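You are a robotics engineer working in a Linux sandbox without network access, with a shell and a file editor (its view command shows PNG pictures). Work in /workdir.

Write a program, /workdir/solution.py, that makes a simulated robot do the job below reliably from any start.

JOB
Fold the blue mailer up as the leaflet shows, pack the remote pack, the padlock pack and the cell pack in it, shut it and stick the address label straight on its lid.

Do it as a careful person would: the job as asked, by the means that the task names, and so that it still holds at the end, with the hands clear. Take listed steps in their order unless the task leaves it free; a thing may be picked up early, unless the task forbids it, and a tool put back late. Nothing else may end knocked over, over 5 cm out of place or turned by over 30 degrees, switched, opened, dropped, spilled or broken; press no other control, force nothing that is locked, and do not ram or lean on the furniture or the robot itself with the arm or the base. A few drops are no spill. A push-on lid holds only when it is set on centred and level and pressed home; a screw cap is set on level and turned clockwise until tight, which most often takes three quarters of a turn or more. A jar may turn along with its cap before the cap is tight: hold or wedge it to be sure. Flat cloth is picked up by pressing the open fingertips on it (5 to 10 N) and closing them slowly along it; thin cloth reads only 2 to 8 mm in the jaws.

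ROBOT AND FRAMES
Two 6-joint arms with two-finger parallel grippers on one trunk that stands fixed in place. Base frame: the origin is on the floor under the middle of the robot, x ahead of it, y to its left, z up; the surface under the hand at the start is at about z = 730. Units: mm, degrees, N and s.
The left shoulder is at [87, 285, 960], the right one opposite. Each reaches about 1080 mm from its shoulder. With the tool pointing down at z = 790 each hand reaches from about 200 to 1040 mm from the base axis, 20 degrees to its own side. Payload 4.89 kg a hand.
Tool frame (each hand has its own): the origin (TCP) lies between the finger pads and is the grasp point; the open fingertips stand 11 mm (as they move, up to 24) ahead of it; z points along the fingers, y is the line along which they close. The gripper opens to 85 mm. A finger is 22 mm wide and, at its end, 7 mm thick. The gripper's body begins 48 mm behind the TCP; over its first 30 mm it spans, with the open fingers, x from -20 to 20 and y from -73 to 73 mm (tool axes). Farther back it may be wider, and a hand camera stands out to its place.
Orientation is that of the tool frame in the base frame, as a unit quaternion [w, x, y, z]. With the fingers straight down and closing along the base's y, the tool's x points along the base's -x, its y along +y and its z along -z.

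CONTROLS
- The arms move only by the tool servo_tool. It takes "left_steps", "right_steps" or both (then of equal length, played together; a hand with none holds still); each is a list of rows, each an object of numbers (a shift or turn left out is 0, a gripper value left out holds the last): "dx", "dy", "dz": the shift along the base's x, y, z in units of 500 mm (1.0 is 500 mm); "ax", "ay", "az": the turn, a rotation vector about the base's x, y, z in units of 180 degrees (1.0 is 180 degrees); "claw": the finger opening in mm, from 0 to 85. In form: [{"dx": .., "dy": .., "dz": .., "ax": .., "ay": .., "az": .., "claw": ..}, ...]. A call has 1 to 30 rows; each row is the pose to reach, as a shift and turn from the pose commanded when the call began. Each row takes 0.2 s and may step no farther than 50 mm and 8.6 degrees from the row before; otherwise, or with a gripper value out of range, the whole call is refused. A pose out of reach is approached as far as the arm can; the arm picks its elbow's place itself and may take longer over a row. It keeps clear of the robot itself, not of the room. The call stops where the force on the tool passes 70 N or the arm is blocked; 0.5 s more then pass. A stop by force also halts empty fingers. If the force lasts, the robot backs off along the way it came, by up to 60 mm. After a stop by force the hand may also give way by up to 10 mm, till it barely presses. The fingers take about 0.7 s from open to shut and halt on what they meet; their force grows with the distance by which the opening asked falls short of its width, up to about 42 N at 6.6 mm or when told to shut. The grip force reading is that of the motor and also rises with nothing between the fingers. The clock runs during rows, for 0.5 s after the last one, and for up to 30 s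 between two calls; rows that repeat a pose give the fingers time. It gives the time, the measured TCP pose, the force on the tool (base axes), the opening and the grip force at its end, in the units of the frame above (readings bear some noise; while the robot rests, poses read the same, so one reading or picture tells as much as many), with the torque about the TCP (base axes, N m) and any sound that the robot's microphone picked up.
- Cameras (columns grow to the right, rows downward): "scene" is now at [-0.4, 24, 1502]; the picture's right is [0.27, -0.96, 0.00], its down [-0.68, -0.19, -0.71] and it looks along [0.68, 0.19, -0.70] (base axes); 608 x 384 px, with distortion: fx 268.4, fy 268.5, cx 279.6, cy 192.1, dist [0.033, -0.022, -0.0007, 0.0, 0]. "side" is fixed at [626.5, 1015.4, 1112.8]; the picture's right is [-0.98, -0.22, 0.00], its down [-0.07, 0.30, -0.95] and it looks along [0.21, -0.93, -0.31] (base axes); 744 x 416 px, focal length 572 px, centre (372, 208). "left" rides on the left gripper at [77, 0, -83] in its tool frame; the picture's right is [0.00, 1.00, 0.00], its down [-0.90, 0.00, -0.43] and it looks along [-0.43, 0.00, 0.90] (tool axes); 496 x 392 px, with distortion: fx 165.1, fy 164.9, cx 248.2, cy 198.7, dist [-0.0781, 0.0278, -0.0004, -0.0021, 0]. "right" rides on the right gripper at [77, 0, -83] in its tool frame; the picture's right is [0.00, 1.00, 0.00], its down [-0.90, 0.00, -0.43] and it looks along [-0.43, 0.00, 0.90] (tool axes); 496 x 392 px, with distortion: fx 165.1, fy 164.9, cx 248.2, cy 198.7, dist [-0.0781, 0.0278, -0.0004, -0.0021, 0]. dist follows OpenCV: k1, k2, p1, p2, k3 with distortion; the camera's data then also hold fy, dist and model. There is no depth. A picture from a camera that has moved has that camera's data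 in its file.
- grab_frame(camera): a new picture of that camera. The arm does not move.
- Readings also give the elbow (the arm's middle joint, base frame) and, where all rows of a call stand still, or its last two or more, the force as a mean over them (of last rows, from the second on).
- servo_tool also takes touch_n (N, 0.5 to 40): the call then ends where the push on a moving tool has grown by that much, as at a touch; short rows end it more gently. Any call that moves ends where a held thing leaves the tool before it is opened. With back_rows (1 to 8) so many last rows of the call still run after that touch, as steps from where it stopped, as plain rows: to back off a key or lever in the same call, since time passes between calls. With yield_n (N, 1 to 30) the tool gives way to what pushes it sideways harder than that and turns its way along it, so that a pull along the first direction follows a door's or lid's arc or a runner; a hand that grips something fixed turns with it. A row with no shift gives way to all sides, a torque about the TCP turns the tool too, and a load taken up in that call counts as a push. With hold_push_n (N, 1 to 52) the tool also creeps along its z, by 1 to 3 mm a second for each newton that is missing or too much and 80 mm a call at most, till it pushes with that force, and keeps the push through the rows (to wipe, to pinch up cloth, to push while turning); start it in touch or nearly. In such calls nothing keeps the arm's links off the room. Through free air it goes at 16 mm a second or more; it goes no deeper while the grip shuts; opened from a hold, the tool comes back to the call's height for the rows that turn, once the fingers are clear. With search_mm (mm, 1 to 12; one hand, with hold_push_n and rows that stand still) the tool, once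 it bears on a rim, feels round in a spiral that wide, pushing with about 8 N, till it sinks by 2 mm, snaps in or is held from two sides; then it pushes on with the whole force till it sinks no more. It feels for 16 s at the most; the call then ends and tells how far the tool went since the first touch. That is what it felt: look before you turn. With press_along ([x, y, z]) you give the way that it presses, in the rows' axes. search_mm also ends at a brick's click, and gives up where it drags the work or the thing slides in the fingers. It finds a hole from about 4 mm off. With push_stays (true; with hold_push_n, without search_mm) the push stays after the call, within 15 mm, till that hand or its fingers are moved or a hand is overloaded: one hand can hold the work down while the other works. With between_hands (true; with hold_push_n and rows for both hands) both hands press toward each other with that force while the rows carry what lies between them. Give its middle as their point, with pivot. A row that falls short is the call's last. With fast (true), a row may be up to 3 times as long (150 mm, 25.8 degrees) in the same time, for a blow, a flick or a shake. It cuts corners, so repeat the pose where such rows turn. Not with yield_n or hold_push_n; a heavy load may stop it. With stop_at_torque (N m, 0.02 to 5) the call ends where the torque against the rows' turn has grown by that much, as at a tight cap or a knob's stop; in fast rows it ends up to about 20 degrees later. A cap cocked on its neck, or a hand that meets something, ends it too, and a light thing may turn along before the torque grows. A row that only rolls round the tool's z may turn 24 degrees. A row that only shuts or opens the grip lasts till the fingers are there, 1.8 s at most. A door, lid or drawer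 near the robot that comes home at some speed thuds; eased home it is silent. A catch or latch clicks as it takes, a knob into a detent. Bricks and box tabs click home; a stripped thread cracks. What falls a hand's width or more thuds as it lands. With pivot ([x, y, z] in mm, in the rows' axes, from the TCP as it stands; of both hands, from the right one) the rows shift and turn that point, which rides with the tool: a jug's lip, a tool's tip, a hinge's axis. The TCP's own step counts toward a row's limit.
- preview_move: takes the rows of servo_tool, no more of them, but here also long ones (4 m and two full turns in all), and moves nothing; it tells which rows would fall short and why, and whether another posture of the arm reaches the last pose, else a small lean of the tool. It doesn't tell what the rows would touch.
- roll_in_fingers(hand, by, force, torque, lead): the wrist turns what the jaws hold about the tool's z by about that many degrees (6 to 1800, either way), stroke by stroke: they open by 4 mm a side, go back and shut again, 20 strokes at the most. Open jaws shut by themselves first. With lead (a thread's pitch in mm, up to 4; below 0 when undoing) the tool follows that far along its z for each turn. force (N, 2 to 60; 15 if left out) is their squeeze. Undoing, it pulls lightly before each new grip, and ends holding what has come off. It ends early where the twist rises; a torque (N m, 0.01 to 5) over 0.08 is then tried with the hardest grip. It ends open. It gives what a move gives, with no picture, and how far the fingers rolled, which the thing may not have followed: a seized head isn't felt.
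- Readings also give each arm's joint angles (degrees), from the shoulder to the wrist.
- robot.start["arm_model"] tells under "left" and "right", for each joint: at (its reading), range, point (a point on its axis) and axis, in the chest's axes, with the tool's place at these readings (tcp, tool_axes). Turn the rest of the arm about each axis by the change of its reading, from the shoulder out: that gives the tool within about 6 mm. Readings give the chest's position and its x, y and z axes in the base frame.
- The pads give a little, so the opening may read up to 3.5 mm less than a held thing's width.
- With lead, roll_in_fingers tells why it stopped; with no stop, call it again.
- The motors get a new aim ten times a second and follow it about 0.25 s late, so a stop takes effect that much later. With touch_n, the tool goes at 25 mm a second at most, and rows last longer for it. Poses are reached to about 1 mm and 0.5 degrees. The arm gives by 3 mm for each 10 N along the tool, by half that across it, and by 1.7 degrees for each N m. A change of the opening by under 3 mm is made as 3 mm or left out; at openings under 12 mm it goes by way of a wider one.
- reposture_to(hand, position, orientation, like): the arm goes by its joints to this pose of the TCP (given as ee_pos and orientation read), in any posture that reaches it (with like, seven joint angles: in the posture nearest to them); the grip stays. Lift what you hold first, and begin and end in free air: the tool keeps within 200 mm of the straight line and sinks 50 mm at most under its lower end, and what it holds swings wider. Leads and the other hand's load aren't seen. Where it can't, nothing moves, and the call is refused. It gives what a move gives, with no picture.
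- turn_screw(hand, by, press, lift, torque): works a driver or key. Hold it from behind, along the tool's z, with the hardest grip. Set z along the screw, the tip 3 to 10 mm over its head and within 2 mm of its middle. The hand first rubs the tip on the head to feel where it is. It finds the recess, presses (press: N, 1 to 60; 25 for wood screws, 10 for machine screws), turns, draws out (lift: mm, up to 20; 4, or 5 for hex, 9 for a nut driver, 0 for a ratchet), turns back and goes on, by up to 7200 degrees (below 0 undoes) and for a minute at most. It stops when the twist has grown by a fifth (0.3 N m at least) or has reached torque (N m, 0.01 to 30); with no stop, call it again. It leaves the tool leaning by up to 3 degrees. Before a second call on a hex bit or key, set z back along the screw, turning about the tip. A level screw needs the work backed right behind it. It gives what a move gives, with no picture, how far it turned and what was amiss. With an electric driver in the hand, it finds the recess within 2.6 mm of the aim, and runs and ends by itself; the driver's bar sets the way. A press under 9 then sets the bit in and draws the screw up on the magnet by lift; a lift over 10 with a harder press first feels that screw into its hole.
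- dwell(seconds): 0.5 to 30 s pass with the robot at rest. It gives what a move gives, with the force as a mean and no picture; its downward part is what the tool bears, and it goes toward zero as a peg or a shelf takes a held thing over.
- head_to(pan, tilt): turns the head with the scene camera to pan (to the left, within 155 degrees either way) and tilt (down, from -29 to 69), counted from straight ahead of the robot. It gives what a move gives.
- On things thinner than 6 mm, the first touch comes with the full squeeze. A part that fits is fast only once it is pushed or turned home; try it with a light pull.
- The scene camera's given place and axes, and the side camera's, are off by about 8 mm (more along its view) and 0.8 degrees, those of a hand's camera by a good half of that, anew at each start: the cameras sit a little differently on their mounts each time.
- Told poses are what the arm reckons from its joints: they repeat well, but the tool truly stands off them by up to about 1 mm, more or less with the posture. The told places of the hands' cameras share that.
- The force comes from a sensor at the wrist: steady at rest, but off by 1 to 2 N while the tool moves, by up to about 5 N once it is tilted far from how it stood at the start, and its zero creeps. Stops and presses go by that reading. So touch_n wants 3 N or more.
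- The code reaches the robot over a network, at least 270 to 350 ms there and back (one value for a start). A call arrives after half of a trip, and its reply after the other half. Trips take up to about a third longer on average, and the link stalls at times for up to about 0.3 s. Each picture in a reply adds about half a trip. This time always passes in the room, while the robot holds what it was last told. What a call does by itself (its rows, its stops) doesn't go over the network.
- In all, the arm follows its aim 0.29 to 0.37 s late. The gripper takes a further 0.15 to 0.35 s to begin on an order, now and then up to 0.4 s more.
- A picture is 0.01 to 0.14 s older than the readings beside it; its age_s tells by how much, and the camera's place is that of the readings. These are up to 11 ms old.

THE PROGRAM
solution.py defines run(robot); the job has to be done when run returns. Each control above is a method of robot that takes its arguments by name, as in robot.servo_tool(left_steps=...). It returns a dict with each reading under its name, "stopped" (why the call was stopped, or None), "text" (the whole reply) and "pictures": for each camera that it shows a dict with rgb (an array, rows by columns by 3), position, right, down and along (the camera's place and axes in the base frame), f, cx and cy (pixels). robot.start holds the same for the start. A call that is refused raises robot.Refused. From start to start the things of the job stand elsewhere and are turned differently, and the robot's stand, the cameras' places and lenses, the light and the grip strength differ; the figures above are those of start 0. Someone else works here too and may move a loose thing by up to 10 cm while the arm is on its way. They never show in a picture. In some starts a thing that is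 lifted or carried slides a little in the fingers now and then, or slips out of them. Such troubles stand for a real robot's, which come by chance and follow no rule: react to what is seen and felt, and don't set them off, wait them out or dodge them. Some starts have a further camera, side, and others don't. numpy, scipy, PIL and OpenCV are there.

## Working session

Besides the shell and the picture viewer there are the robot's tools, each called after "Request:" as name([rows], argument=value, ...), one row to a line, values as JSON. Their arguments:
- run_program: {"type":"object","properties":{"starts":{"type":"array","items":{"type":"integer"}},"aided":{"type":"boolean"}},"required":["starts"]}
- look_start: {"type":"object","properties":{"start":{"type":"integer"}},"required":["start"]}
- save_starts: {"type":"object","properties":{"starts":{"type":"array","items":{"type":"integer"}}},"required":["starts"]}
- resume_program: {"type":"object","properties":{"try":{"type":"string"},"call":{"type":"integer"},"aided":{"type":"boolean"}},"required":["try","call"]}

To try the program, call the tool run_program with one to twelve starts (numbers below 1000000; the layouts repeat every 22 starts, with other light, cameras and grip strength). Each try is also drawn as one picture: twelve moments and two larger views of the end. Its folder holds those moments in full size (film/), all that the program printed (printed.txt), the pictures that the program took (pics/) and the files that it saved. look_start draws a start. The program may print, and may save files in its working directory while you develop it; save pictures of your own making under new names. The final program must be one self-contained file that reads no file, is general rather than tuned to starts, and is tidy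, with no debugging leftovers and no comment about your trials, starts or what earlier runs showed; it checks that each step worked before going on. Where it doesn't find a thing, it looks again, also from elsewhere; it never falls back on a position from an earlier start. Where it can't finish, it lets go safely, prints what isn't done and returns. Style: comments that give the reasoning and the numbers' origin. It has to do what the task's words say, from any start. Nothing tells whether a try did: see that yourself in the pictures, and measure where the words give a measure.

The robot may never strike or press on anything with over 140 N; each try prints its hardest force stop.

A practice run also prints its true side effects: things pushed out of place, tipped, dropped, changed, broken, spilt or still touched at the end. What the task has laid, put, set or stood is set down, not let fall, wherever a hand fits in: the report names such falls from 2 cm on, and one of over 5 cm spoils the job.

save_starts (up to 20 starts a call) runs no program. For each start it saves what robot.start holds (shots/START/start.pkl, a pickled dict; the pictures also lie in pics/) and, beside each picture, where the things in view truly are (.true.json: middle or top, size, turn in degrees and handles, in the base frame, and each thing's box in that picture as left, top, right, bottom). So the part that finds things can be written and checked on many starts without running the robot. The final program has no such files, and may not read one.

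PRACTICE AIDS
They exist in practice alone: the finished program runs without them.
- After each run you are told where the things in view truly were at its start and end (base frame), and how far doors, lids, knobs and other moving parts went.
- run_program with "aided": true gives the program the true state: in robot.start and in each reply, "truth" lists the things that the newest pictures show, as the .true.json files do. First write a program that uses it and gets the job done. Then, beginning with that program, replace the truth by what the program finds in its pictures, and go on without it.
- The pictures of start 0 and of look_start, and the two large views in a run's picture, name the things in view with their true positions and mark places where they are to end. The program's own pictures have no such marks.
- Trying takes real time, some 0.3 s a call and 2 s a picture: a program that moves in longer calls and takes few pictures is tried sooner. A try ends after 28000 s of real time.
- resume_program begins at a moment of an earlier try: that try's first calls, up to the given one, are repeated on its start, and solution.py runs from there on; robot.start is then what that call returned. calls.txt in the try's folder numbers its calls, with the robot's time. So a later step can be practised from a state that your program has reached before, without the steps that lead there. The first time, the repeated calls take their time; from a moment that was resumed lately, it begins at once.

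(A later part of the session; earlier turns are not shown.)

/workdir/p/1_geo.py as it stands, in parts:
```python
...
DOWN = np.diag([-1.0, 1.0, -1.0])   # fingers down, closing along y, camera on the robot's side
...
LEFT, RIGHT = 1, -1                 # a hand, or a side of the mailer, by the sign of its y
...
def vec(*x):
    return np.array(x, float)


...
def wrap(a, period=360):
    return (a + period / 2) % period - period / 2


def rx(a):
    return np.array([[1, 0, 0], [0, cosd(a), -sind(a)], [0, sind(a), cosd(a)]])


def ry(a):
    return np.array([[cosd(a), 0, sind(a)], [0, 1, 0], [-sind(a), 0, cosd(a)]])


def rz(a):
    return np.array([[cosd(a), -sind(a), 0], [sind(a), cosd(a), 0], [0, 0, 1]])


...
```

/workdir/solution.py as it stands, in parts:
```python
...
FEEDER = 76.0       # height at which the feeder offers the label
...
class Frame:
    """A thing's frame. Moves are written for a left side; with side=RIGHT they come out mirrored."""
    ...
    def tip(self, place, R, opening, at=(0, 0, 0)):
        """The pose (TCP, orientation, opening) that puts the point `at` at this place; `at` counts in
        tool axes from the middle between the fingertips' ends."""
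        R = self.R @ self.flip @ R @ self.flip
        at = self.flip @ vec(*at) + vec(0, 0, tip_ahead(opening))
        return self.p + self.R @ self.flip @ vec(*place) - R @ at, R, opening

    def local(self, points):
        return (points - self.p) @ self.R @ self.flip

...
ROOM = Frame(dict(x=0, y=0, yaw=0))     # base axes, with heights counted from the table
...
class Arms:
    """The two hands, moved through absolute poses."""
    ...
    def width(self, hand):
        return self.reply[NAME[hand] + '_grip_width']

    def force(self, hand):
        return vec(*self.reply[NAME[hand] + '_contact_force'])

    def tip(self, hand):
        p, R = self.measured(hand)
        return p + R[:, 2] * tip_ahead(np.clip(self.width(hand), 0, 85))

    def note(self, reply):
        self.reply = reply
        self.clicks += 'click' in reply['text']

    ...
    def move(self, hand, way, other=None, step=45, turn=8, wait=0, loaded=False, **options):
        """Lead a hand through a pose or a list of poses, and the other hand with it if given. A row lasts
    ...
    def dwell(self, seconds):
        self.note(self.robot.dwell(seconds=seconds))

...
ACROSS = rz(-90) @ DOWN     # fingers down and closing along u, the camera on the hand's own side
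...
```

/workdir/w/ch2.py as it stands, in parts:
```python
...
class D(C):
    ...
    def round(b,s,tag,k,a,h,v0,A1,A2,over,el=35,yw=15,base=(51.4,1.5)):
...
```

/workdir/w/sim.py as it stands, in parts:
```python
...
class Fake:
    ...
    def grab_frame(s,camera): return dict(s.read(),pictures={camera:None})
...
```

View /workdir/w/m.jpg

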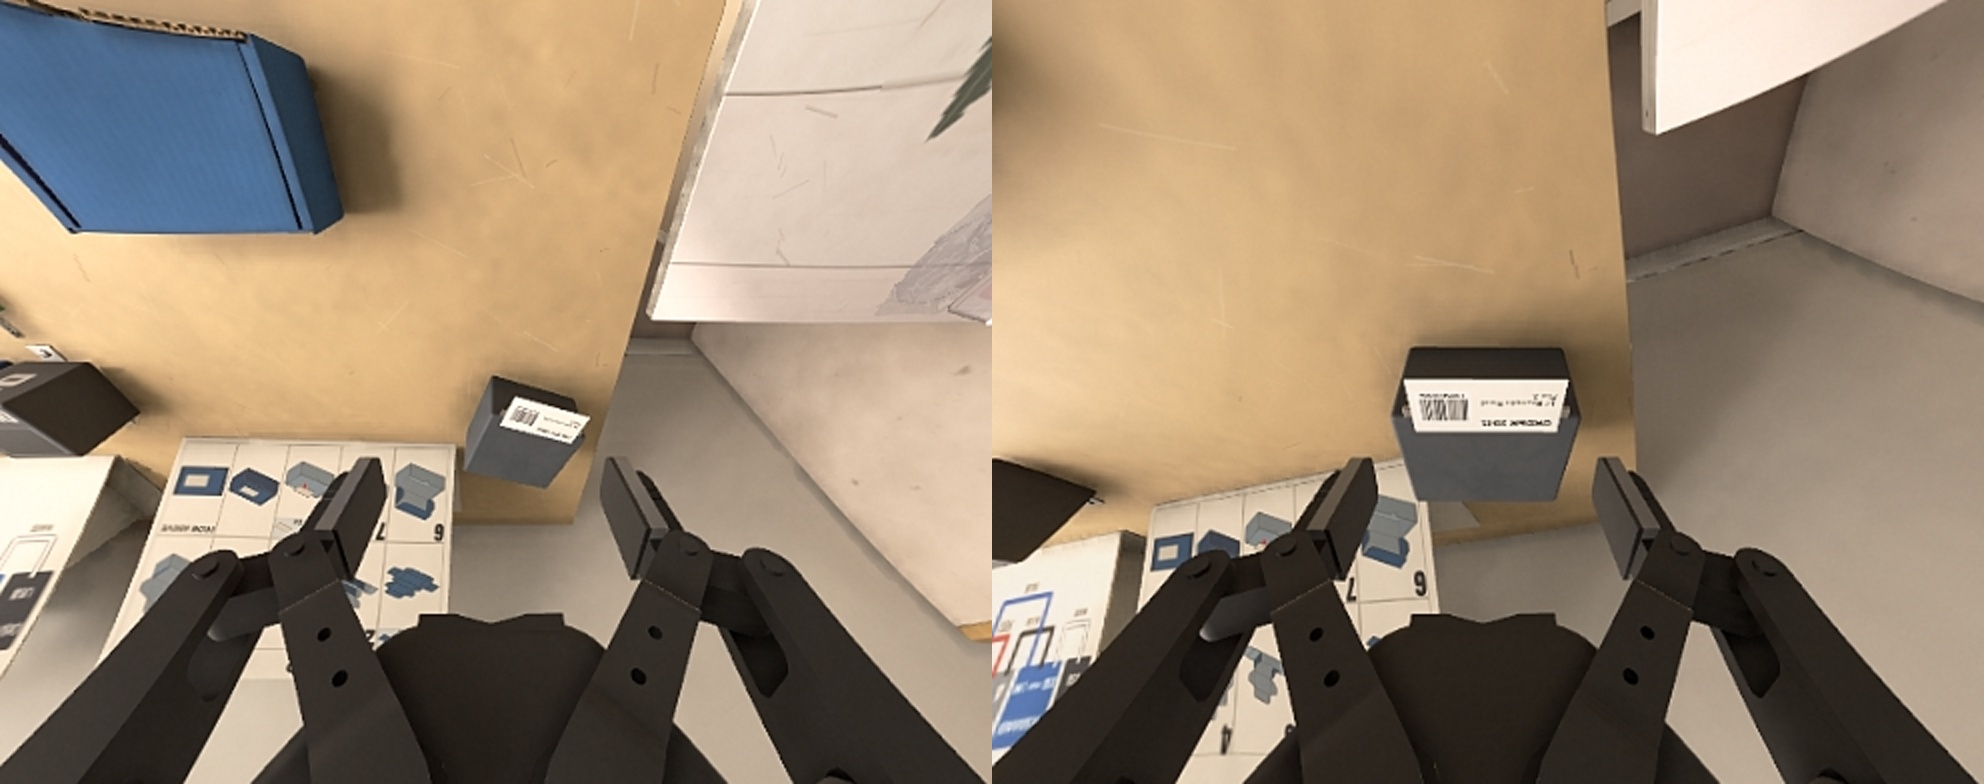

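```bash
cd /workdir; cat > w/lab.py <<'E'

def run(robot):
    arms=Arms(robot); out=open('log.txt','w')
    def T(n):
        return next((t for t in arms.reply.get('truth',[]) if n in t['name']),None)
    arms.move(LEFT, ROOM.tip((780,450,260), ry(-15)@DOWN,85)); arms.note(robot.grab_frame(camera='left')) if 0 else robot.grab_frame(camera='left'); arms.dwell(.5)
    t=T('address label'); st=dict(x=t['centre'][0],y=t['centre'][1],yaw=wrap(t['yaw']+90,180),z=FEEDER); F=Frame(st)
    arms.move(LEFT, F.tip((-30,0,64), ry(-20)@DOWN,85)); robot.grab_frame(camera='left'); arms.dwell(.5)
    print([ (t['name']) for t in arms.reply['truth']],file=out); print(T('feeder'),file=out)
    f0=np.zeros(3); t0=np.zeros(3)
    def log(tag):
        l,f=T('address label'),T('feeder'); r=arms.reply
        s=f"{tag} tip{np.round(F.local(arms.tip(LEFT)),1)} w{arms.width(LEFT):.1f} F{np.round((arms.force(LEFT)-f0)@F.R,1)} M{np.round((vec(*r['left_ft_torque'])-t0)@F.R,2)}"
        for k,x in(('lab',l),('feed',f)):
            if x: s+=f" {k}{np.round(F.local(vec(*x['centre'])))} y{wrap(x['yaw']+90-st['yaw'],180):.0f} t{x.get('tilt')}"
        if r['stopped']: s+=' STOP '+r['stopped'][:40]
        print(re.sub(r' +',' ',s).replace('[ ','['),file=out,flush=True)
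    def g(u,z,o=0,pitch=35,v=0,yaw=0,roll=0): return F.tip((u,v,z), rz(yaw)@rx(roll)@ry(pitch-90)@ACROSS,o)
    def go(tag,pose,**k):
        arms.move(LEFT,pose,**{'wait':3,**k}); log(tag)
    def pinch(depth=8,pitch=35,z=.5):
        nonlocal f0,t0
        u=depth-22
        arms.move(LEFT,[g(*p,30,pitch) for p in((-70,54),(-55,16),(-40,4))]); arms.move(LEFT,g(u,z,30,pitch),step=10,wait=4)
        f0,t0=arms.force(LEFT),vec(*arms.reply['left_ft_torque']); log('open')
        go('shut',g(u,z,0,pitch),wait=6); return u
    EXP(pinch,go,g,T,arms,log)
E
cat > w/xl.py <<'E'
def EXP(pinch,go,g,T,arms,log):
    u=pinch()
    for z in (2,4,6,8,10,13,16,20,25,30):
        go(f'z{z}',g(u,z))
        if T('address label')['tilt']>30: break
    for z in (20,10,.5): go(f'z{z}',g(u,z))
E
cat p/[1-7]*.py w/lab.py w/xl.py > solution.py; python -m pyflakes solution.py | head -5; grep -n "FEEDER\|^LABEL\|^ACROSS\|^DOWN" p/1_geo.py
```

```text
12:DOWN = np.diag([-1.0, 1.0, -1.0])   # fingers down, closing along y, camera on the robot's side
python3.13: No module named pyflakes
```

Request:
run_program(starts=[29,23,28], aided=true)

```text
start 29: the program ran to its end; ended at 42 s after 23 calls; force stops 0; side effects: order label is still touched; picture: runs/039_start29/film.png
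truly, at the start (base frame, mm): blue mailer middle [721.0, 291.0, 731.0], turned -92.0 degrees; remote pack middle [668.0, -15.0, 739.0], turned -164.0 degrees; blue mailer inside top [725.0, 291.0, 733.0], turned -92.0 degrees; padlock pack middle [784.0, -17.0, 738.0], turned 52.0 degrees; cell pack middle [911.0, 76.0, 738.0], turned -170.0 degrees; address label middle [931.0, 506.0, 806.0], turned -110.0 degrees; green lead middle [727.0, -120.0, 734.0]; blue mailer left front ear middle [643.0, 407.0, 731.0], turned to -0.0 degrees (shut 90.0, open 0.0); blue mailer right inner wall middle [713.0, 97.0, 731.0], turned to -0.0 degrees (shut 90.0, open 0.0); blue mailer front wall middle [638.0, 294.0, 731.0], turned to 0.0 degrees (shut 90.0, open 0.0); black lead middle [727.0, -225.0, 734.0]; blue mailer right wall top middle [714.0, 131.0, 731.0], turned to -0.0 degrees (shut 90.0, open 0.0); blue mailer right front ear middle [635.0, 182.0, 731.0], turned to -0.0 degrees (shut 90.0, open 0.0); green plug middle [828.0, -94.0, 737.0], turned -90.0 degrees; blue mailer left outer wall middle [725.0, 416.0, 731.0], turned to -0.0 degrees (shut 90.0, open 0.0); blue mailer right outer wall middle [716.0, 166.0, 731.0], turned to -0.0 degrees (shut 90.0, open 0.0)
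truly, at the end (base frame, mm): blue mailer middle [721.0, 291.0, 731.0], turned -92.0 degrees; remote pack middle [668.0, -15.0, 739.0], turned -164.0 degrees; blue mailer inside top [725.0, 291.0, 733.0], turned -92.0 degrees; padlock pack middle [784.0, -17.0, 738.0], turned 52.0 degrees; cell pack middle [911.0, 76.0, 738.0], turned -170.0 degrees; address label middle [930.0, 507.0, 806.0], turned -110.0 degrees; label feeder middle [987.0, 486.0, 767.0], turned -110.0 degrees; blue mailer left lid wing middle [889.0, 389.0, 731.0], turned to 0.0 degrees (shut 90.0, open 0.0); blue mailer left back ear middle [806.0, 400.0, 731.0], turned to 0.0 degrees (shut 90.0, open 0.0); blue mailer left inner wall middle [728.0, 484.0, 731.0], turned to -0.0 degrees (shut 90.0, open 0.0); blue mailer left wall top middle [727.0, 451.0, 731.0], turned to -0.0 degrees (shut 90.0, open 0.0); blue mailer left outer wall middle [725.0, 416.0, 731.0], turned to -0.0 degrees (shut 90.0, open 0.0); blue mailer lid middle [885.0, 284.0, 731.0], turned to -0.0 degrees (shut 90.0, open 0.0); blue mailer tuck flap middle [963.0, 281.0, 731.0], turned to -0.0 degrees (shut 90.0, open 0.0); blue mailer back wall middle [804.0, 288.0, 731.0], turned to -0.0 degrees (shut 90.0, open 0.0); blue mailer left front ear middle [643.0, 407.0, 731.0], turned to -0.0 degrees (shut 90.0, open 0.0)
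truly, parts that move: blue mailer left front ear turns from 90 (shut) to 0 (open) degrees: -0 at the start, -0 to -0 on the way, -0 at the end; blue mailer right inner wall turns from 90 (shut) to 0 (open) degrees: -0 at the start, -0 to -0 on the way, -0 at the end; blue mailer front wall turns from 90 (shut) to 0 (open) degrees: 0 at the start, 0 to 0 on the way, 0 at the end; blue mailer right wall top turns from 90 (shut) to 0 (open) degrees: -0 at the start, -0 to -0 on the way, -0 at the end; blue mailer right front ear turns from 90 (shut) to 0 (open) degrees: -0 at the start, -0 to -0 on the way, -0 at the end; blue mailer left outer wall turns from 90 (shut) to 0 (open) degrees: -0 at the start, -0 to -0 on the way, -0 at the end; blue mailer right outer wall turns from 90 (shut) to 0 (open) degrees: -0 at the start, -0 to -0 on the way, -0 at the end; blue mailer left wall top turns from 90 (shut) to 0 (open) degrees: -0 at the start, -0 to -0 on the way, -0 at the end

start 23: the program ran to its end; ended at 39 s after 22 calls; force stops 0; side effects: order label is still touched; picture: runs/039_start23/film.png
truly, at the start (base frame, mm): blue mailer middle [754.0, 283.0, 731.0], turned -104.0 degrees; remote pack middle [760.0, -53.0, 739.0], turned 91.0 degrees; blue mailer inside top [758.0, 282.0, 733.0], turned -104.0 degrees; padlock pack middle [923.0, 15.0, 738.0], turned -31.0 degrees; cell pack middle [1010.0, 44.0, 738.0], turned 101.0 degrees; address label middle [970.0, 467.0, 806.0], turned -76.0 degrees; black lead middle [777.0, -225.0, 734.0]; green lead middle [777.0, -120.0, 734.0]; black plug middle [868.0, -199.0, 737.0], turned -90.0 degrees; white lead middle [776.0, -330.0, 734.0]; green plug middle [878.0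, -146.0, 737.0], turned -90.0 degrees; blue mailer left front ear middle [701.0, 412.0, 731.0], turned to -0.0 degrees (shut 90.0, open 0.0); black plug middle [868.0, -251.0, 737.0], turned -90.0 degrees; green plug middle [878.0, -94.0, 737.0], turned -90.0 degrees; white plug middle [867.0, -304.0, 737.0], turned -90.0 degrees; blue mailer front wall middle [674.0, 302.0, 731.0], turned to 0.0 degrees (shut 90.0, open 0.0)
truly, at the end (base frame, mm): blue mailer middle [754.0, 283.0, 731.0], turned -104.0 degrees; remote pack middle [760.0, -53.0, 739.0], turned 91.0 degrees; blue mailer inside top [758.0, 282.0, 733.0], turned -104.0 degrees; padlock pack middle [923.0, 15.0, 738.0], turned -31.0 degrees; cell pack middle [1010.0, 44.0, 738.0], turned 101.0 degrees; address label middle [971.0, 467.0, 809.0], turned -76.0 degrees; label feeder middle [1029.0, 482.0, 769.0], turned -76.0 degrees; blue mailer left lid wing middle [938.0, 347.0, 731.0], turned to 0.0 degrees (shut 90.0, open 0.0); blue mailer left back ear middle [860.0, 373.0, 731.0], turned to 0.0 degrees (shut 90.0, open 0.0); blue mailer left inner wall middle [799.0, 472.0, 731.0], turned to -0.0 degrees (shut 90.0, open 0.0); blue mailer left wall top middle [791.0, 439.0, 731.0], turned to -0.0 degrees (shut 90.0, open 0.0); blue mailer left outer wall middle [783.0, 405.0, 731.0], turned to -0.0 degrees (shut 90.0, open 0.0); blue mailer lid middle [914.0, 245.0, 731.0], turned to -0.0 degrees (shut 90.0, open 0.0); blue mailer back wall middle [835.0, 264.0, 731.0], turned to -0.0 degrees (shut 90.0, open 0.0); blue mailer left front ear middle [701.0, 412.0, 731.0], turned to -0.0 degrees (shut 90.0, open 0.0); blue mailer tuck flap middle [989.0, 227.0, 731.0], turned to -0.0 degrees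 (shut 90.0, open 0.0)
truly, parts that move: blue mailer left front ear turns from 90 (shut) to 0 (open) degrees: -0 at the start, -0 to -0 on the way, -0 at the end; blue mailer front wall turns from 90 (shut) to 0 (open) degrees: 0 at the start, 0 to 0 on the way, 0 at the end; blue mailer left wall top turns from 90 (shut) to 0 (open) degrees: -0 at the start, -0 to -0 on the way, -0 at the end; blue mailer left inner wall turns from 90 (shut) to 0 (open) degrees: -0 at the start, -0 to -0 on the way, -0 at the end; blue mailer left outer wall turns from 90 (shut) to 0 (open) degrees: -0 at the start, -0 to -0 on the way, -0 at the end; blue mailer left back ear turns from 90 (shut) to 0 (open) degrees: 0 at the start, 0 to 0 on the way, 0 at the end; blue mailer left lid wing turns from 90 (shut) to 0 (open) degrees: 0 at the start, 0 to 0 on the way, 0 at the end; blue mailer lid turns from 90 (shut) to 0 (open) degrees: -0 at the start, -0 to -0 on the way, -0 at the end

start 28: the program ran to its end; ended at 42 s after 23 calls; force stops 0; side effects: order label is still touched; picture: runs/039_start28/film.png
truly, at the start (base frame, mm): blue mailer middle [719.0, 258.0, 731.0], turned -72.0 degrees; remote pack middle [674.0, -10.0, 739.0], turned 82.0 degrees; blue mailer inside top [722.0, 259.0, 733.0], turned -72.0 degrees; padlock pack middle [832.0, -5.0, 738.0], turned 17.0 degrees; cell pack middle [907.0, 72.0, 738.0], turned -165.0 degrees; address label middle [929.0, 530.0, 806.0], turned -122.0 degrees; blue mailer left front ear middle [606.0, 340.0, 731.0], turned to -0.0 degrees (shut 90.0, open 0.0); blue mailer left wall top middle [670.0, 410.0, 731.0], turned to -0.0 degrees (shut 90.0, open 0.0); blue mailer left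 inner wall middle [659.0, 443.0, 731.0], turned to -0.0 degrees (shut 90.0, open 0.0); blue mailer left outer wall middle [680.0, 377.0, 731.0], turned to -0.0 degrees (shut 90.0, open 0.0); blue mailer front wall middle [640.0, 233.0, 731.0], turned to 0.0 degrees (shut 90.0, open 0.0); blue mailer left back ear middle [762.0, 390.0, 731.0], turned to 0.0 degrees (shut 90.0, open 0.0); green lead middle [727.0, -120.0, 734.0]; black lead middle [727.0, -225.0, 734.0]; blue mailer back wall middle [798.0, 284.0, 731.0], turned to -0.0 degrees (shut 90.0, open 0.0); blue mailer right front ear middle [675.0, 126.0, 731.0], turned to -0.0 degrees (shut 90.0, open 0.0)
truly, at the end (base frame, mm): blue mailer middle [719.0, 258.0, 731.0], turned -72.0 degrees; remote pack middle [674.0, -10.0, 739.0], turned 82.0 degrees; blue mailer inside top [722.0, 259.0, 733.0], turned -72.0 degrees; padlock pack middle [832.0, -5.0, 738.0], turned 17.0 degrees; cell pack middle [907.0, 72.0, 738.0], turned -165.0 degrees; address label middle [920.0, 536.0, 806.0], turned -122.0 degrees; label feeder middle [972.0, 504.0, 767.0], turned -122.0 degrees; blue mailer left lid wing middle [843.0, 408.0, 731.0], turned to 0.0 degrees (shut 90.0, open 0.0); blue mailer left back ear middle [762.0, 390.0, 731.0], turned to 0.0 degrees (shut 90.0, open 0.0); blue mailer tuck flap middle [949.0, 332.0, 731.0], turned to -0.0 degrees (shut 90.0, open 0.0); blue mailer lid middle [875.0, 308.0, 731.0], turned to -0.0 degrees (shut 90.0, open 0.0); blue mailer left inner wall middle [659.0, 443.0, 731.0], turned to -0.0 degrees (shut 90.0, open 0.0); blue mailer left wall top middle [670.0, 410.0, 731.0], turned to -0.0 degrees (shut 90.0, open 0.0); blue mailer left outer wall middle [680.0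, 377.0, 731.0], turned to -0.0 degrees (shut 90.0, open 0.0); blue mailer back wall middle [798.0, 284.0, 731.0], turned to -0.0 degrees (shut 90.0, open 0.0); blue mailer right lid wing middle [907.0, 208.0, 731.0], turned to 0.0 degrees (shut 90.0, open 0.0)
truly, parts that move: blue mailer left front ear turns from 90 (shut) to 0 (open) degrees: -0 at the start, -0 to -0 on the way, -0 at the end; blue mailer left wall top turns from 90 (shut) to 0 (open) degrees: -0 at the start, -0 to -0 on the way, -0 at the end; blue mailer left inner wall turns from 90 (shut) to 0 (open) degrees: -0 at the start, -0 to -0 on the way, -0 at the end; blue mailer left outer wall turns from 90 (shut) to 0 (open) degrees: -0 at the start, -0 to -0 on the way, -0 at the end; blue mailer front wall turns from 90 (shut) to 0 (open) degrees: 0 at the start, 0 to 0 on the way, 0 at the end; blue mailer left back ear turns from 90 (shut) to 0 (open) degrees: 0 at the start, 0 to 0 on the way, 0 at the end; blue mailer back wall turns from 90 (shut) to 0 (open) degrees: -0 at the start, -0 to -0 on the way, -0 at the end; blue mailer right front ear turns from 90 (shut) to 0 (open) degrees: -0 at the start, -0 to -0 on the way, -0 at the end
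```

```bash
cd /workdir; for s in 29 23 28; do tail -n +2 runs/039_start$s/log.txt; done
```

```text
{'name': 'label feeder', 'centre': [988.0, 486.0, 767.0], 'size': [120.0, 118.0, 75.0], 'yaw': -110.0, 'tilt': 0, 'foot_top_z': [730.0, 805.0]}
open tip[-14.7 -0.7 0.5] w30.4 F[0. 0. 0.] M[0. 0. 0.] lab[0. 0. 0.] y0 t0 feed[60. 1. -39.] y0 t0
shut tip[-15.9 -0.7 -2.4] w3.6 F[-5.1 -0.7 -0.8] M[0.02 -0.02 0.08] lab[0. 0. 0.] y0 t0 feed[60. 1. -38.] y0 t0
z2 tip[-15.6 -0.4 -1.6] w3.6 F[-3.5 -2.1 -1.6] M[0.02 0.02 0.03] lab[0. 0. 1.] y0 t1 feed[60. 1. -38.] y0 t1
z4 tip[-13.7 -0.8 1.6] w3.2 F[-1.3 -2.9 -7.5] M[0. -0.01 0.03] lab[2. 1. 3.] y0 t2 feed[62. 0. -37.] y0 t2
z6 tip[-13.3 -0.7 3. ] w3.2 F[1.7 -2.9 -9.2] M[0. -0.01 0.01] lab[3. 0. 4.] y0 t2 feed[63. 0. -36.] y0 t2
z8 tip[-12.7 -0.4 4.4] w3.2 F[3.9 -0.4 -11. ] M[-0.05 -0.07 -0.01] lab[3. 0. 6.] y0 t3 feed[63. 0. -36.] y0 t3
z10 tip[-12. -0.5 5.9] w2.8 F[3.9 -0.8 -10.4] M[0.01 0.04 0.03] lab[4. 0. 7.] y0 t4 feed[63. 0. -35.] y0 t4
z13 tip[-12.6 -0.4 8.9] w2.0 F[2.7 -1.3 -10.1] M[-0.05 0.05 -0.07] lab[5. -0. 9.] y0 t5 feed[63. 0. -34.] y0 t5
z16 tip[-12.4 -0.3 11.5] w1.2 F[4. -0.5 -11.3] M[-0.02 0.06 -0.02] lab[6. 0. 11.] y0 t6 feed[64. 1. -33.] y0 t6
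z20 tip[-14.4 0.1 19.7] w0.0 F[-0. 0.3 -0.3] M[-0.01 -0.03 -0.03] lab[-1. 1. 0.] y0 t0 feed[59. 0. -39.] y0 t0
z25 tip[-14.2 0. 24.6] w0.0 F[0.4 0.3 -0.4] M[-0.02 -0.02 -0.03] lab[-1. 1. 0.] y0 t0 feed[59. 0. -39.] y0 t0
z30 tip[-14.4 0.1 29.6] w0.0 F[-0. 0.3 -0.6] M[-0.03 -0.06 -0.09] lab[-1. 1. 0.] y0 t0 feed[59. 0. -39.] y0 t0
z20 tip[-14.5 0. 19.8] w0.0 F[0.1 0.5 0.2] M[-0.06 0.05 -0.06] lab[-1. 1. 0.] y0 t0 feed[59. 0. -39.] y0 t0
z10 tip[-14.5 0. 10.1] w0.0 F[0.3 0.3 -0.4] M[-0.05 -0.01 -0.03] lab[-1. 1. 0.] y0 t0 feed[59. 0. -39.] y0 t0
z0.5 tip[-14.3 0.3 3.3] w0.0 F[-0. -0.2 5.4] M[-0.02 -0.05 0. ] lab[-1. 1. 0.] y0 t0 feed[59. 0. -39.] y0 t0
{'name': 'label feeder', 'centre': [1029.0, 482.0, 767.0], 'size': [120.0, 118.0, 75.0], 'yaw': -76.0, 'tilt': 0, 'foot_top_z': [730.0, 805.0]}
open tip[-14.9 0.4 0.1] w30.2 F[0. 0. 0.] M[0. 0. 0.] lab[0. 0. 0.] y0 t0 feed[61. 0. -39.] y0 t0
shut tip[-15.8 0.4 -2.5] w3.2 F[-6.1 0.7 0.9] M[-0. 0.04 -0.02] lab[0. 0. 0.] y0 t0 feed[61. 0. -38.] y0 t0
z2 tip[-15.4 0.4 -1.3] w3.2 F[-5. 1.3 -0.2] M[-0.01 -0.01 -0.01] lab[1. 1. 1.] y0 t1 feed[61. 0. -38.] y0 t1
z4 tip[-13.9 0.4 1.8] w3.2 F[-0.5 0.1 -7.1] M[0.02 -0.03 0.01] lab[2. 0. 4.] y0 t2 feed[62. 1. -37.] y0 t2
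z6 tip[-12.7 0.3 3.6] w2.9 F[1.6 -0.1 -7.9] M[0.01 0.03 0.02] lab[3. 0. 5.] y0 t3 feed[63. 1. -36.] y0 t3
z8 tip[-12.3 0.6 4.8] w2.9 F[2.8 -1.1 -9.1] M[0.06 -0.02 0.07] lab[4. 0. 6.] y0 t3 feed[63. 1. -35.] y0 t3
z10 tip[-12.2 0.7 6.2] w2.9 F[5.3 -0.7 -10.5] M[0.01 -0. -0.02] lab[4. 1. 7.] y0 t4 feed[63. 1. -35.] y0 t4
z13 tip[-12.1 0.9 8.7] w2.5 F[4.1 -0.1 -10.3] M[0.06 -0.05 0.03] lab[4. 1. 9.] y0 t5 feed[62. 1. -34.] y0 t5
z16 tip[-12.2 0.6 11.9] w2.5 F[3.9 -1. -10.2] M[0. 0. 0.01] lab[4. 1. 12.] y0 t6 feed[61. 0. -32.] y0 t6
z20 tip[-12.4 0.7 16.3] w2.2 F[5.2 0.1 -10.8] M[0.04 0.07 0.06] lab[4. 1. 16.] y0 t8 feed[60. 1. -31.] y0 t8
z25 tip[-12.3 0.8 21. ] w2.2 F[5.3 -0.1 -11.1] M[0.08 0.05 0.01] lab[4. 1. 20.] y0 t10 feed[58. 1. -29.] y0 t10
z30 tip[-11.9 0.8 25.7] w1.4 F[4.6 -0.2 -11.2] M[0.08 0.03 0.12] lab[5. 1. 24.] y0 t13 feed[56. 1. -27.] y0 t13
z20 tip[-15.9 0.6 21.5] w1.4 F[-6.6 -1. -1.7] M[0.17 0.04 0.27] lab[1. 1. 20.] y0 t10 feed[55. 1. -28.] y0 t10
z10 tip[-17.3 -0.2 12.2] w2.2 F[-10.5 -0.7 0.7] M[0.06 0.12 0.06] lab[0. 0. 12.] y0 t6 feed[57. 0. -32.] y0 t6
z0.5 tip[-16.7 -0.1 1.8] w2.5 F[-9.1 -0.4 -1.3] M[0.05 0.12 0.07] lab[1. -0. 3.] y0 t2 feed[61. 0. -37.] y0 t2
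{'name': 'label feeder', 'centre': [981.0, 498.0, 767.0], 'size': [120.0, 118.0, 75.0], 'yaw': -122.0, 'tilt': 0, 'foot_top_z': [730.0, 805.0]}
open tip[-14.5 0. 0.6] w30.1 F[0. 0. 0.] M[0. 0. 0.] lab[0. 0. 0.] y0 t0 feed[61. 0. -39.] y0 t0
shut tip[-15.6 0.3 -2.8] w3.7 F[-3.2 -0.8 0.3] M[0.03 0.11 -0.02] lab[0. 0. 0.] y0 t0 feed[61. 0. -38.] y0 t0
z2 tip[-15.4 0.2 -1.8] w3.1 F[-2.2 -0.3 -0.5] M[0.03 0.12 0. ] lab[1. 1. 0.] y0 t0 feed[61. 0. -38.] y0 t0
z4 tip[-13.5 0.2 1.7] w3.1 F[0.7 -1. -7.2] M[0.04 0.13 0.06] lab[2. 0. 3.] y0 t2 feed[62. 1. -37.] y0 t2
z6 tip[-13.1 0. 2.8] w3.1 F[3.6 -0. -9. ] M[0.04 0.11 0.03] lab[3. 1. 4.] y0 t2 feed[62. 1. -36.] y0 t2
z8 tip[-12.3 0. 4.3] w2.8 F[5.7 1.3 -10.4] M[-0. 0.08 -0.03] lab[4. 0. 6.] y0 t3 feed[63. 1. -36.] y0 t3
z10 tip[-12.2 -0.4 6.1] w2.5 F[5.6 -0.1 -10.9] M[-0.03 0.04 -0.03] lab[4. 0. 7.] y1 t4 feed[63. 1. -35.] y1 t4
z13 tip[-11.7 -0.4 9.1] w1.9 F[6.3 -0.4 -11.3] M[-0.02 0.11 -0.03] lab[6. 0. 9.] y1 t5 feed[63. 1. -34.] y1 t5
z16 tip[-12.3 -0.2 13. ] w1.6 F[4.6 -0.4 -10.2] M[-0.08 0.18 -0.07] lab[6. 0. 12.] y0 t6 feed[62. 1. -32.] y0 t6
z20 tip[-12.2 0.2 16.5] w1.2 F[4.9 -0.9 -11.7] M[0.03 0.08 0.06] lab[7. 1. 15.] y0 t8 feed[62. 1. -31.] y0 t8
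z25 tip[-12.1 -0.3 21.4] w0.9 F[4.8 -0.2 -11.5] M[-0.01 0.16 0.01] lab[7. 1. 19.] y1 t10 feed[60. 1. -29.] y1 t10
z30 tip[-14.2 0.4 30.2] w0.0 F[0.3 -0.4 0.2] M[0.03 0.06 0.02] lab[-11. 0. 0.] y0 t0 feed[50. 1. -39.] y0 t0
z20 tip[-14.2 0.3 19.8] w0.0 F[0.4 -0.1 -0.1] M[0.03 0.02 0.02] lab[-11. 0. 0.] y0 t0 feed[50. 1. -39.] y0 t0
z10 tip[-14.1 0.2 9.9] w0.0 F[1.1 0.1 0.9] M[0.03 0.2 0.01] lab[-11. 0. 0.] y0 t0 feed[50. 1. -39.] y0 t0
z0.5 tip[-14.1 0.1 4.9] w0.0 F[0.8 -0.7 7.9] M[-0.01 0.07 0.03] lab[-11. 0. 0.] y0 t0 feed[50. 1. -39.] y0 t0
```

```bash
cd /workdir; cat > w/xl.py <<'E'
def EXP(pinch,go,g,T,arms,log):
    u=pinch(10)
    for d in (1,2,3,4,5,6,8,10,12,15,20,25):
        go(f'd{d}',g(u-d,1))
        if T('address label')['tilt']>30: break
E
cat p/[1-7]*.py w/lab.py w/xl.py > solution.py
```

```text
(no output)
```

Request:
run_program(starts=[29,28], aided=true)

```text
start 29: the program ran to its end; ended at 40 s after 22 calls; force stops 0; side effects: none; picture: runs/040_start29/film.png
truly, at the start (base frame, mm): blue mailer middle [721.0, 291.0, 731.0], turned -92.0 degrees; remote pack middle [668.0, -15.0, 739.0], turned -164.0 degrees; blue mailer inside top [725.0, 291.0, 733.0], turned -92.0 degrees; padlock pack middle [784.0, -17.0, 738.0], turned 52.0 degrees; cell pack middle [911.0, 76.0, 738.0], turned -170.0 degrees; address label middle [931.0, 506.0, 806.0], turned -110.0 degrees; green lead middle [727.0, -120.0, 734.0]; blue mailer left front ear middle [643.0, 407.0, 731.0], turned to -0.0 degrees (shut 90.0, open 0.0); blue mailer right inner wall middle [713.0, 97.0, 731.0], turned to -0.0 degrees (shut 90.0, open 0.0); blue mailer front wall middle [638.0, 294.0, 731.0], turned to 0.0 degrees (shut 90.0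, open 0.0); black lead middle [727.0, -225.0, 734.0]; blue mailer right wall top middle [714.0, 131.0, 731.0], turned to -0.0 degrees (shut 90.0, open 0.0); blue mailer right front ear middle [635.0, 182.0, 731.0], turned to -0.0 degrees (shut 90.0, open 0.0); green plug middle [828.0, -94.0, 737.0], turned -90.0 degrees; blue mailer left outer wall middle [725.0, 416.0, 731.0], turned to -0.0 degrees (shut 90.0, open 0.0); blue mailer right outer wall middle [716.0, 166.0, 731.0], turned to -0.0 degrees (shut 90.0, open 0.0)
truly, at the end (base frame, mm): blue mailer middle [721.0, 291.0, 731.0], turned -92.0 degrees; remote pack middle [668.0, -15.0, 739.0], turned -164.0 degrees; blue mailer inside top [725.0, 291.0, 733.0], turned -92.0 degrees; padlock pack middle [784.0, -17.0, 738.0], turned 52.0 degrees; cell pack middle [911.0, 76.0, 738.0], turned -170.0 degrees; address label middle [931.0, 507.0, 806.0], turned -110.0 degrees; label feeder middle [988.0, 486.0, 767.0], turned -110.0 degrees; blue mailer left lid wing middle [889.0, 389.0, 731.0], turned to 0.0 degrees (shut 90.0, open 0.0); blue mailer left back ear middle [806.0, 400.0, 731.0], turned to 0.0 degrees (shut 90.0, open 0.0); blue mailer left inner wall middle [728.0, 484.0, 731.0], turned to -0.0 degrees (shut 90.0, open 0.0); blue mailer left wall top middle [727.0, 451.0, 731.0], turned to -0.0 degrees (shut 90.0, open 0.0); blue mailer left outer wall middle [725.0, 416.0, 731.0], turned to -0.0 degrees (shut 90.0, open 0.0); blue mailer lid middle [885.0, 284.0, 731.0], turned to -0.0 degrees (shut 90.0, open 0.0); blue mailer back wall middle [804.0, 288.0, 731.0], turned to -0.0 degrees (shut 90.0, open 0.0); blue mailer tuck flap middle [963.0, 281.0, 731.0], turned to -0.0 degrees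 (shut 90.0, open 0.0); blue mailer left front ear middle [643.0, 407.0, 731.0], turned to -0.0 degrees (shut 90.0, open 0.0)
truly, parts that move: blue mailer left front ear turns from 90 (shut) to 0 (open) degrees: -0 at the start, -0 to -0 on the way, -0 at the end; blue mailer right inner wall turns from 90 (shut) to 0 (open) degrees: -0 at the start, -0 to -0 on the way, -0 at the end; blue mailer front wall turns from 90 (shut) to 0 (open) degrees: 0 at the start, 0 to 0 on the way, 0 at the end; blue mailer right wall top turns from 90 (shut) to 0 (open) degrees: -0 at the start, -0 to -0 on the way, -0 at the end; blue mailer right front ear turns from 90 (shut) to 0 (open) degrees: -0 at the start, -0 to -0 on the way, -0 at the end; blue mailer left outer wall turns from 90 (shut) to 0 (open) degrees: -0 at the start, -0 to -0 on the way, -0 at the end; blue mailer right outer wall turns from 90 (shut) to 0 (open) degrees: -0 at the start, -0 to -0 on the way, -0 at the end; blue mailer left wall top turns from 90 (shut) to 0 (open) degrees: -0 at the start, -0 to -0 on the way, -0 at the end

start 28: the program ran to its end; ended at 40 s after 22 calls; force stops 0; side effects: none; picture: runs/040_start28/film.png
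truly, at the start (base frame, mm): blue mailer middle [719.0, 258.0, 731.0], turned -72.0 degrees; remote pack middle [674.0, -10.0, 739.0], turned 82.0 degrees; blue mailer inside top [722.0, 259.0, 733.0], turned -72.0 degrees; padlock pack middle [832.0, -5.0, 738.0], turned 17.0 degrees; cell pack middle [907.0, 72.0, 738.0], turned -165.0 degrees; address label middle [929.0, 530.0, 806.0], turned -122.0 degrees; blue mailer left front ear middle [606.0, 340.0, 731.0], turned to -0.0 degrees (shut 90.0, open 0.0); blue mailer left wall top middle [670.0, 410.0, 731.0], turned to -0.0 degrees (shut 90.0, open 0.0); blue mailer left inner wall middle [659.0, 443.0, 731.0], turned to -0.0 degrees (shut 90.0, open 0.0); blue mailer left outer wall middle [680.0, 377.0, 731.0], turned to -0.0 degrees (shut 90.0, open 0.0); blue mailer front wall middle [640.0, 233.0, 731.0], turned to 0.0 degrees (shut 90.0, open 0.0); blue mailer left back ear middle [762.0, 390.0, 731.0], turned to 0.0 degrees (shut 90.0, open 0.0); green lead middle [727.0, -120.0, 734.0]; black lead middle [727.0, -225.0, 734.0]; blue mailer back wall middle [798.0, 284.0, 731.0], turned to -0.0 degrees (shut 90.0, open 0.0); blue mailer right front ear middle [675.0, 126.0, 731.0], turned to -0.0 degrees (shut 90.0, open 0.0)
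truly, at the end (base frame, mm): blue mailer middle [719.0, 258.0, 731.0], turned -72.0 degrees; remote pack middle [674.0, -10.0, 739.0], turned 82.0 degrees; blue mailer inside top [722.0, 259.0, 733.0], turned -72.0 degrees; padlock pack middle [832.0, -5.0, 738.0], turned 17.0 degrees; cell pack middle [907.0, 72.0, 738.0], turned -165.0 degrees; address label middle [929.0, 530.0, 806.0], turned -122.0 degrees; label feeder middle [981.0, 499.0, 767.0], turned -122.0 degrees; blue mailer left lid wing middle [843.0, 408.0, 731.0], turned to 0.0 degrees (shut 90.0, open 0.0); blue mailer left back ear middle [762.0, 390.0, 731.0], turned to 0.0 degrees (shut 90.0, open 0.0); blue mailer tuck flap middle [949.0, 332.0, 731.0], turned to -0.0 degrees (shut 90.0, open 0.0); blue mailer left inner wall middle [659.0, 443.0, 731.0], turned to -0.0 degrees (shut 90.0, open 0.0); blue mailer lid middle [875.0, 308.0, 731.0], turned to -0.0 degrees (shut 90.0, open 0.0); blue mailer left wall top middle [670.0, 410.0, 731.0], turned to -0.0 degrees (shut 90.0, open 0.0); blue mailer left outer wall middle [680.0, 377.0, 731.0], turned to -0.0 degrees (shut 90.0, open 0.0); blue mailer back wall middle [798.0, 284.0, 731.0], turned to -0.0 degrees (shut 90.0, open 0.0); blue mailer left front ear middle [606.0, 340.0, 731.0], turned to -0.0 degrees (shut 90.0, open 0.0)
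truly, parts that move: blue mailer left front ear turns from 90 (shut) to 0 (open) degrees: -0 at the start, -0 to -0 on the way, -0 at the end; blue mailer left wall top turns from 90 (shut) to 0 (open) degrees: -0 at the start, -0 to -0 on the way, -0 at the end; blue mailer left inner wall turns from 90 (shut) to 0 (open) degrees: -0 at the start, -0 to -0 on the way, -0 at the end; blue mailer left outer wall turns from 90 (shut) to 0 (open) degrees: -0 at the start, -0 to -0 on the way, -0 at the end; blue mailer front wall turns from 90 (shut) to 0 (open) degrees: 0 at the start, 0 to 0 on the way, 0 at the end; blue mailer left back ear turns from 90 (shut) to 0 (open) degrees: 0 at the start, 0 to 0 on the way, 0 at the end; blue mailer back wall turns from 90 (shut) to 0 (open) degrees: -0 at the start, -0 to -0 on the way, -0 at the end; blue mailer right front ear turns from 90 (shut) to 0 (open) degrees: -0 at the start, -0 to -0 on the way, -0 at the end
```

```bash
cd /workdir; for s in 29 28; do tail -n +3 runs/040_start$s/log.txt; done
```

```text
open tip[-12.5 -0.6 0.4] w30.4 F[0. 0. 0.] M[0. 0. 0.] lab[0. 0. 0.] y0 t0 feed[60. 1. -39.] y0 t0
shut tip[-13.7 -0.6 -2.1] w4.8 F[-5.9 -1.3 -0.7] M[0.06 -0.11 0.02] lab[0. 0. 1.] y0 t1 feed[60. 1. -38.] y0 t1
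d1 tip[-13.8 -0.7 -2.1] w4.8 F[-3.5 -2.7 -0.8] M[0.11 -0.11 0.14] lab[0. 0. 1.] y0 t1 feed[60. 1. -38.] y0 t1
d2 tip[-13.2 -0.3 -0.8] w4.4 F[0.2 -0.9 -2.2] M[0.07 -0.07 0.1 ] lab[1. 0. 2.] y0 t1 feed[62. 0. -37.] y0 t1
d3 tip[-13.6 -0.3 -1.3] w4.4 F[2.2 -2.1 -3.2] M[0.07 -0.05 0.1 ] lab[1. 0. 1.] y0 t1 feed[61. 1. -38.] y0 t1
d4 tip[-14.3 -0.5 -1.9] w4.4 F[2.4 -1.5 -3.6] M[0.03 -0.11 0.02] lab[0. 0. 1.] y0 t1 feed[60. 1. -38.] y0 t0
d5 tip[-15.1 -0.1 -2.2] w4.0 F[4.5 -1.3 -4.2] M[0.07 -0.02 0.05] lab[-0. 1. 0.] y0 t0 feed[60. 1. -38.] y0 t0
d6 tip[-15.9 -0.1 -2.2] w3.6 F[4.3 -0.8 -3.8] M[-0. 0.04 -0.06] lab[-0. 1. 0.] y0 t0 feed[60. 1. -38.] y0 t0
d8 tip[-17.8 0.2 -2.2] w2.8 F[3.8 0.5 -4. ] M[0.04 0.05 0.01] lab[-0. 1. 0.] y0 t0 feed[60. 1. -39.] y0 t0
d10 tip[-19.9 -0.1 -2. ] w1.6 F[4.8 0.3 -3.2] M[0.09 0.08 0.06] lab[-0. 1. 0.] y0 t0 feed[60. 1. -39.] y0 t0
d12 tip[-24.3 0. 1.1] w0.0 F[-0.1 -0.1 -0.3] M[0.05 -0.04 0.02] lab[-0. 1. 0.] y0 t0 feed[60. 1. -39.] y0 t0
d15 tip[-27.1 0.4 1.3] w0.0 F[0.2 -0.2 -0.5] M[0.04 -0.04 0. ] lab[-0. 1. 0.] y0 t0 feed[60. 1. -39.] y0 t0
d20 tip[-32.1 0.1 1.3] w0.0 F[0.4 0.7 0.6] M[-0.04 0.12 -0.09] lab[-0. 1. 0.] y0 t0 feed[60. 1. -39.] y0 t0
d25 tip[-37.3 -0. 1. ] w0.0 F[-0.1 0.1 -0.2] M[0. -0.03 0. ] lab[-0. 1. 0.] y0 t0 feed[60. 1. -39.] y0 t0
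open tip[-12.1 0.3 0.9] w30.1 F[0. 0. 0.] M[0. 0. 0.] lab[0. 0. 0.] y0 t0 feed[61. 0. -39.] y0 t0
shut tip[-13.2 0.2 -2.1] w4.3 F[-4.8 -1.1 0.2] M[-0.02 0.02 0. ] lab[1. 1. 0.] y0 t0 feed[61. 0. -38.] y0 t0
d1 tip[-12.9 0.3 -0.8] w4.3 F[-1. -0.9 -0.3] M[0.01 -0.02 0.08] lab[1. 1. 2.] y0 t1 feed[62. 1. -38.] y0 t1
d2 tip[-13.1 0.3 -1. ] w4.3 F[2.5 0.1 -2.1] M[-0.04 0.02 -0.01] lab[1. 1. 1.] y0 t1 feed[62. 1. -38.] y0 t1
d3 tip[-13.4 0.2 -1.2] w4.3 F[2.4 -0. -2.5] M[-0.06 -0.04 -0.03] lab[1. 1. 1.] y0 t1 feed[62. 1. -38.] y0 t1
d4 tip[-13.9 -0. -2.2] w4.0 F[3.9 0.3 -2.6] M[-0.03 0.04 0.01] lab[1. 1. 1.] y0 t1 feed[61. 0. -38.] y0 t0
d5 tip[-14.7 -0.5 -2.3] w4.0 F[4.2 -1. -3.2] M[-0.06 -0. -0.01] lab[0. 0. 0.] y0 t0 feed[61. 0. -38.] y0 t0
d6 tip[-15.2 -0.5 -2.4] w3.7 F[3.5 -0.9 -3.1] M[-0.05 -0.01 -0.02] lab[0. 0. 0.] y0 t0 feed[61. 0. -38.] y0 t0
d8 tip[-17.6 -0.2 -2.4] w2.5 F[5.4 -0. -3.5] M[-0.05 0.11 -0.03] lab[0. 0. 0.] y0 t0 feed[61. 1. -39.] y0 t0
d10 tip[-19.1 -0.3 -2.1] w1.6 F[6.2 -0. -2.2] M[-0.07 0.02 -0.02] lab[0. 0. 0.] y0 t0 feed[61. 1. -39.] y0 t0
d12 tip[-24.2 0.7 1.4] w0.0 F[0.1 0.6 0.5] M[-0.04 0.08 -0.04] lab[0. 0. 0.] y0 t0 feed[61. 1. -39.] y0 t0
d15 tip[-27.2 0.4 1.3] w0.0 F[0.1 0.1 1. ] M[0.01 0.11 -0.01] lab[0. 0. 0.] y0 t0 feed[61. 1. -39.] y0 t0
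d20 tip[-31.6 -0.1 1. ] w0.0 F[0.2 0.1 0.8] M[0.01 0.1 0. ] lab[0. 0. 0.] y0 t0 feed[61. 1. -39.] y0 t0
d25 tip[-36.6 0.2 1. ] w0.0 F[0.3 0.3 0.5] M[0.01 0.08 -0.03] lab[0. 0. 0.] y0 t0 feed[61. 1. -39.] y0 t0
```

```bash
cd /workdir; cat > w/xl.py <<'E'
def EXP(pinch,go,g,T,arms,log):
    P=12
    u=pinch(13,P)
    for d in (1,2,3,4,5,6,8,10,12,15):
        go(f'd{d}',g(u-d,1,0,P))
    for z in (3,6,10,15,20,30):
        go(f'z{z}',g(u-d,z,0,P))
E
cat p/[1-7]*.py w/lab.py w/xl.py > solution.py
```

```text
(no output)
```

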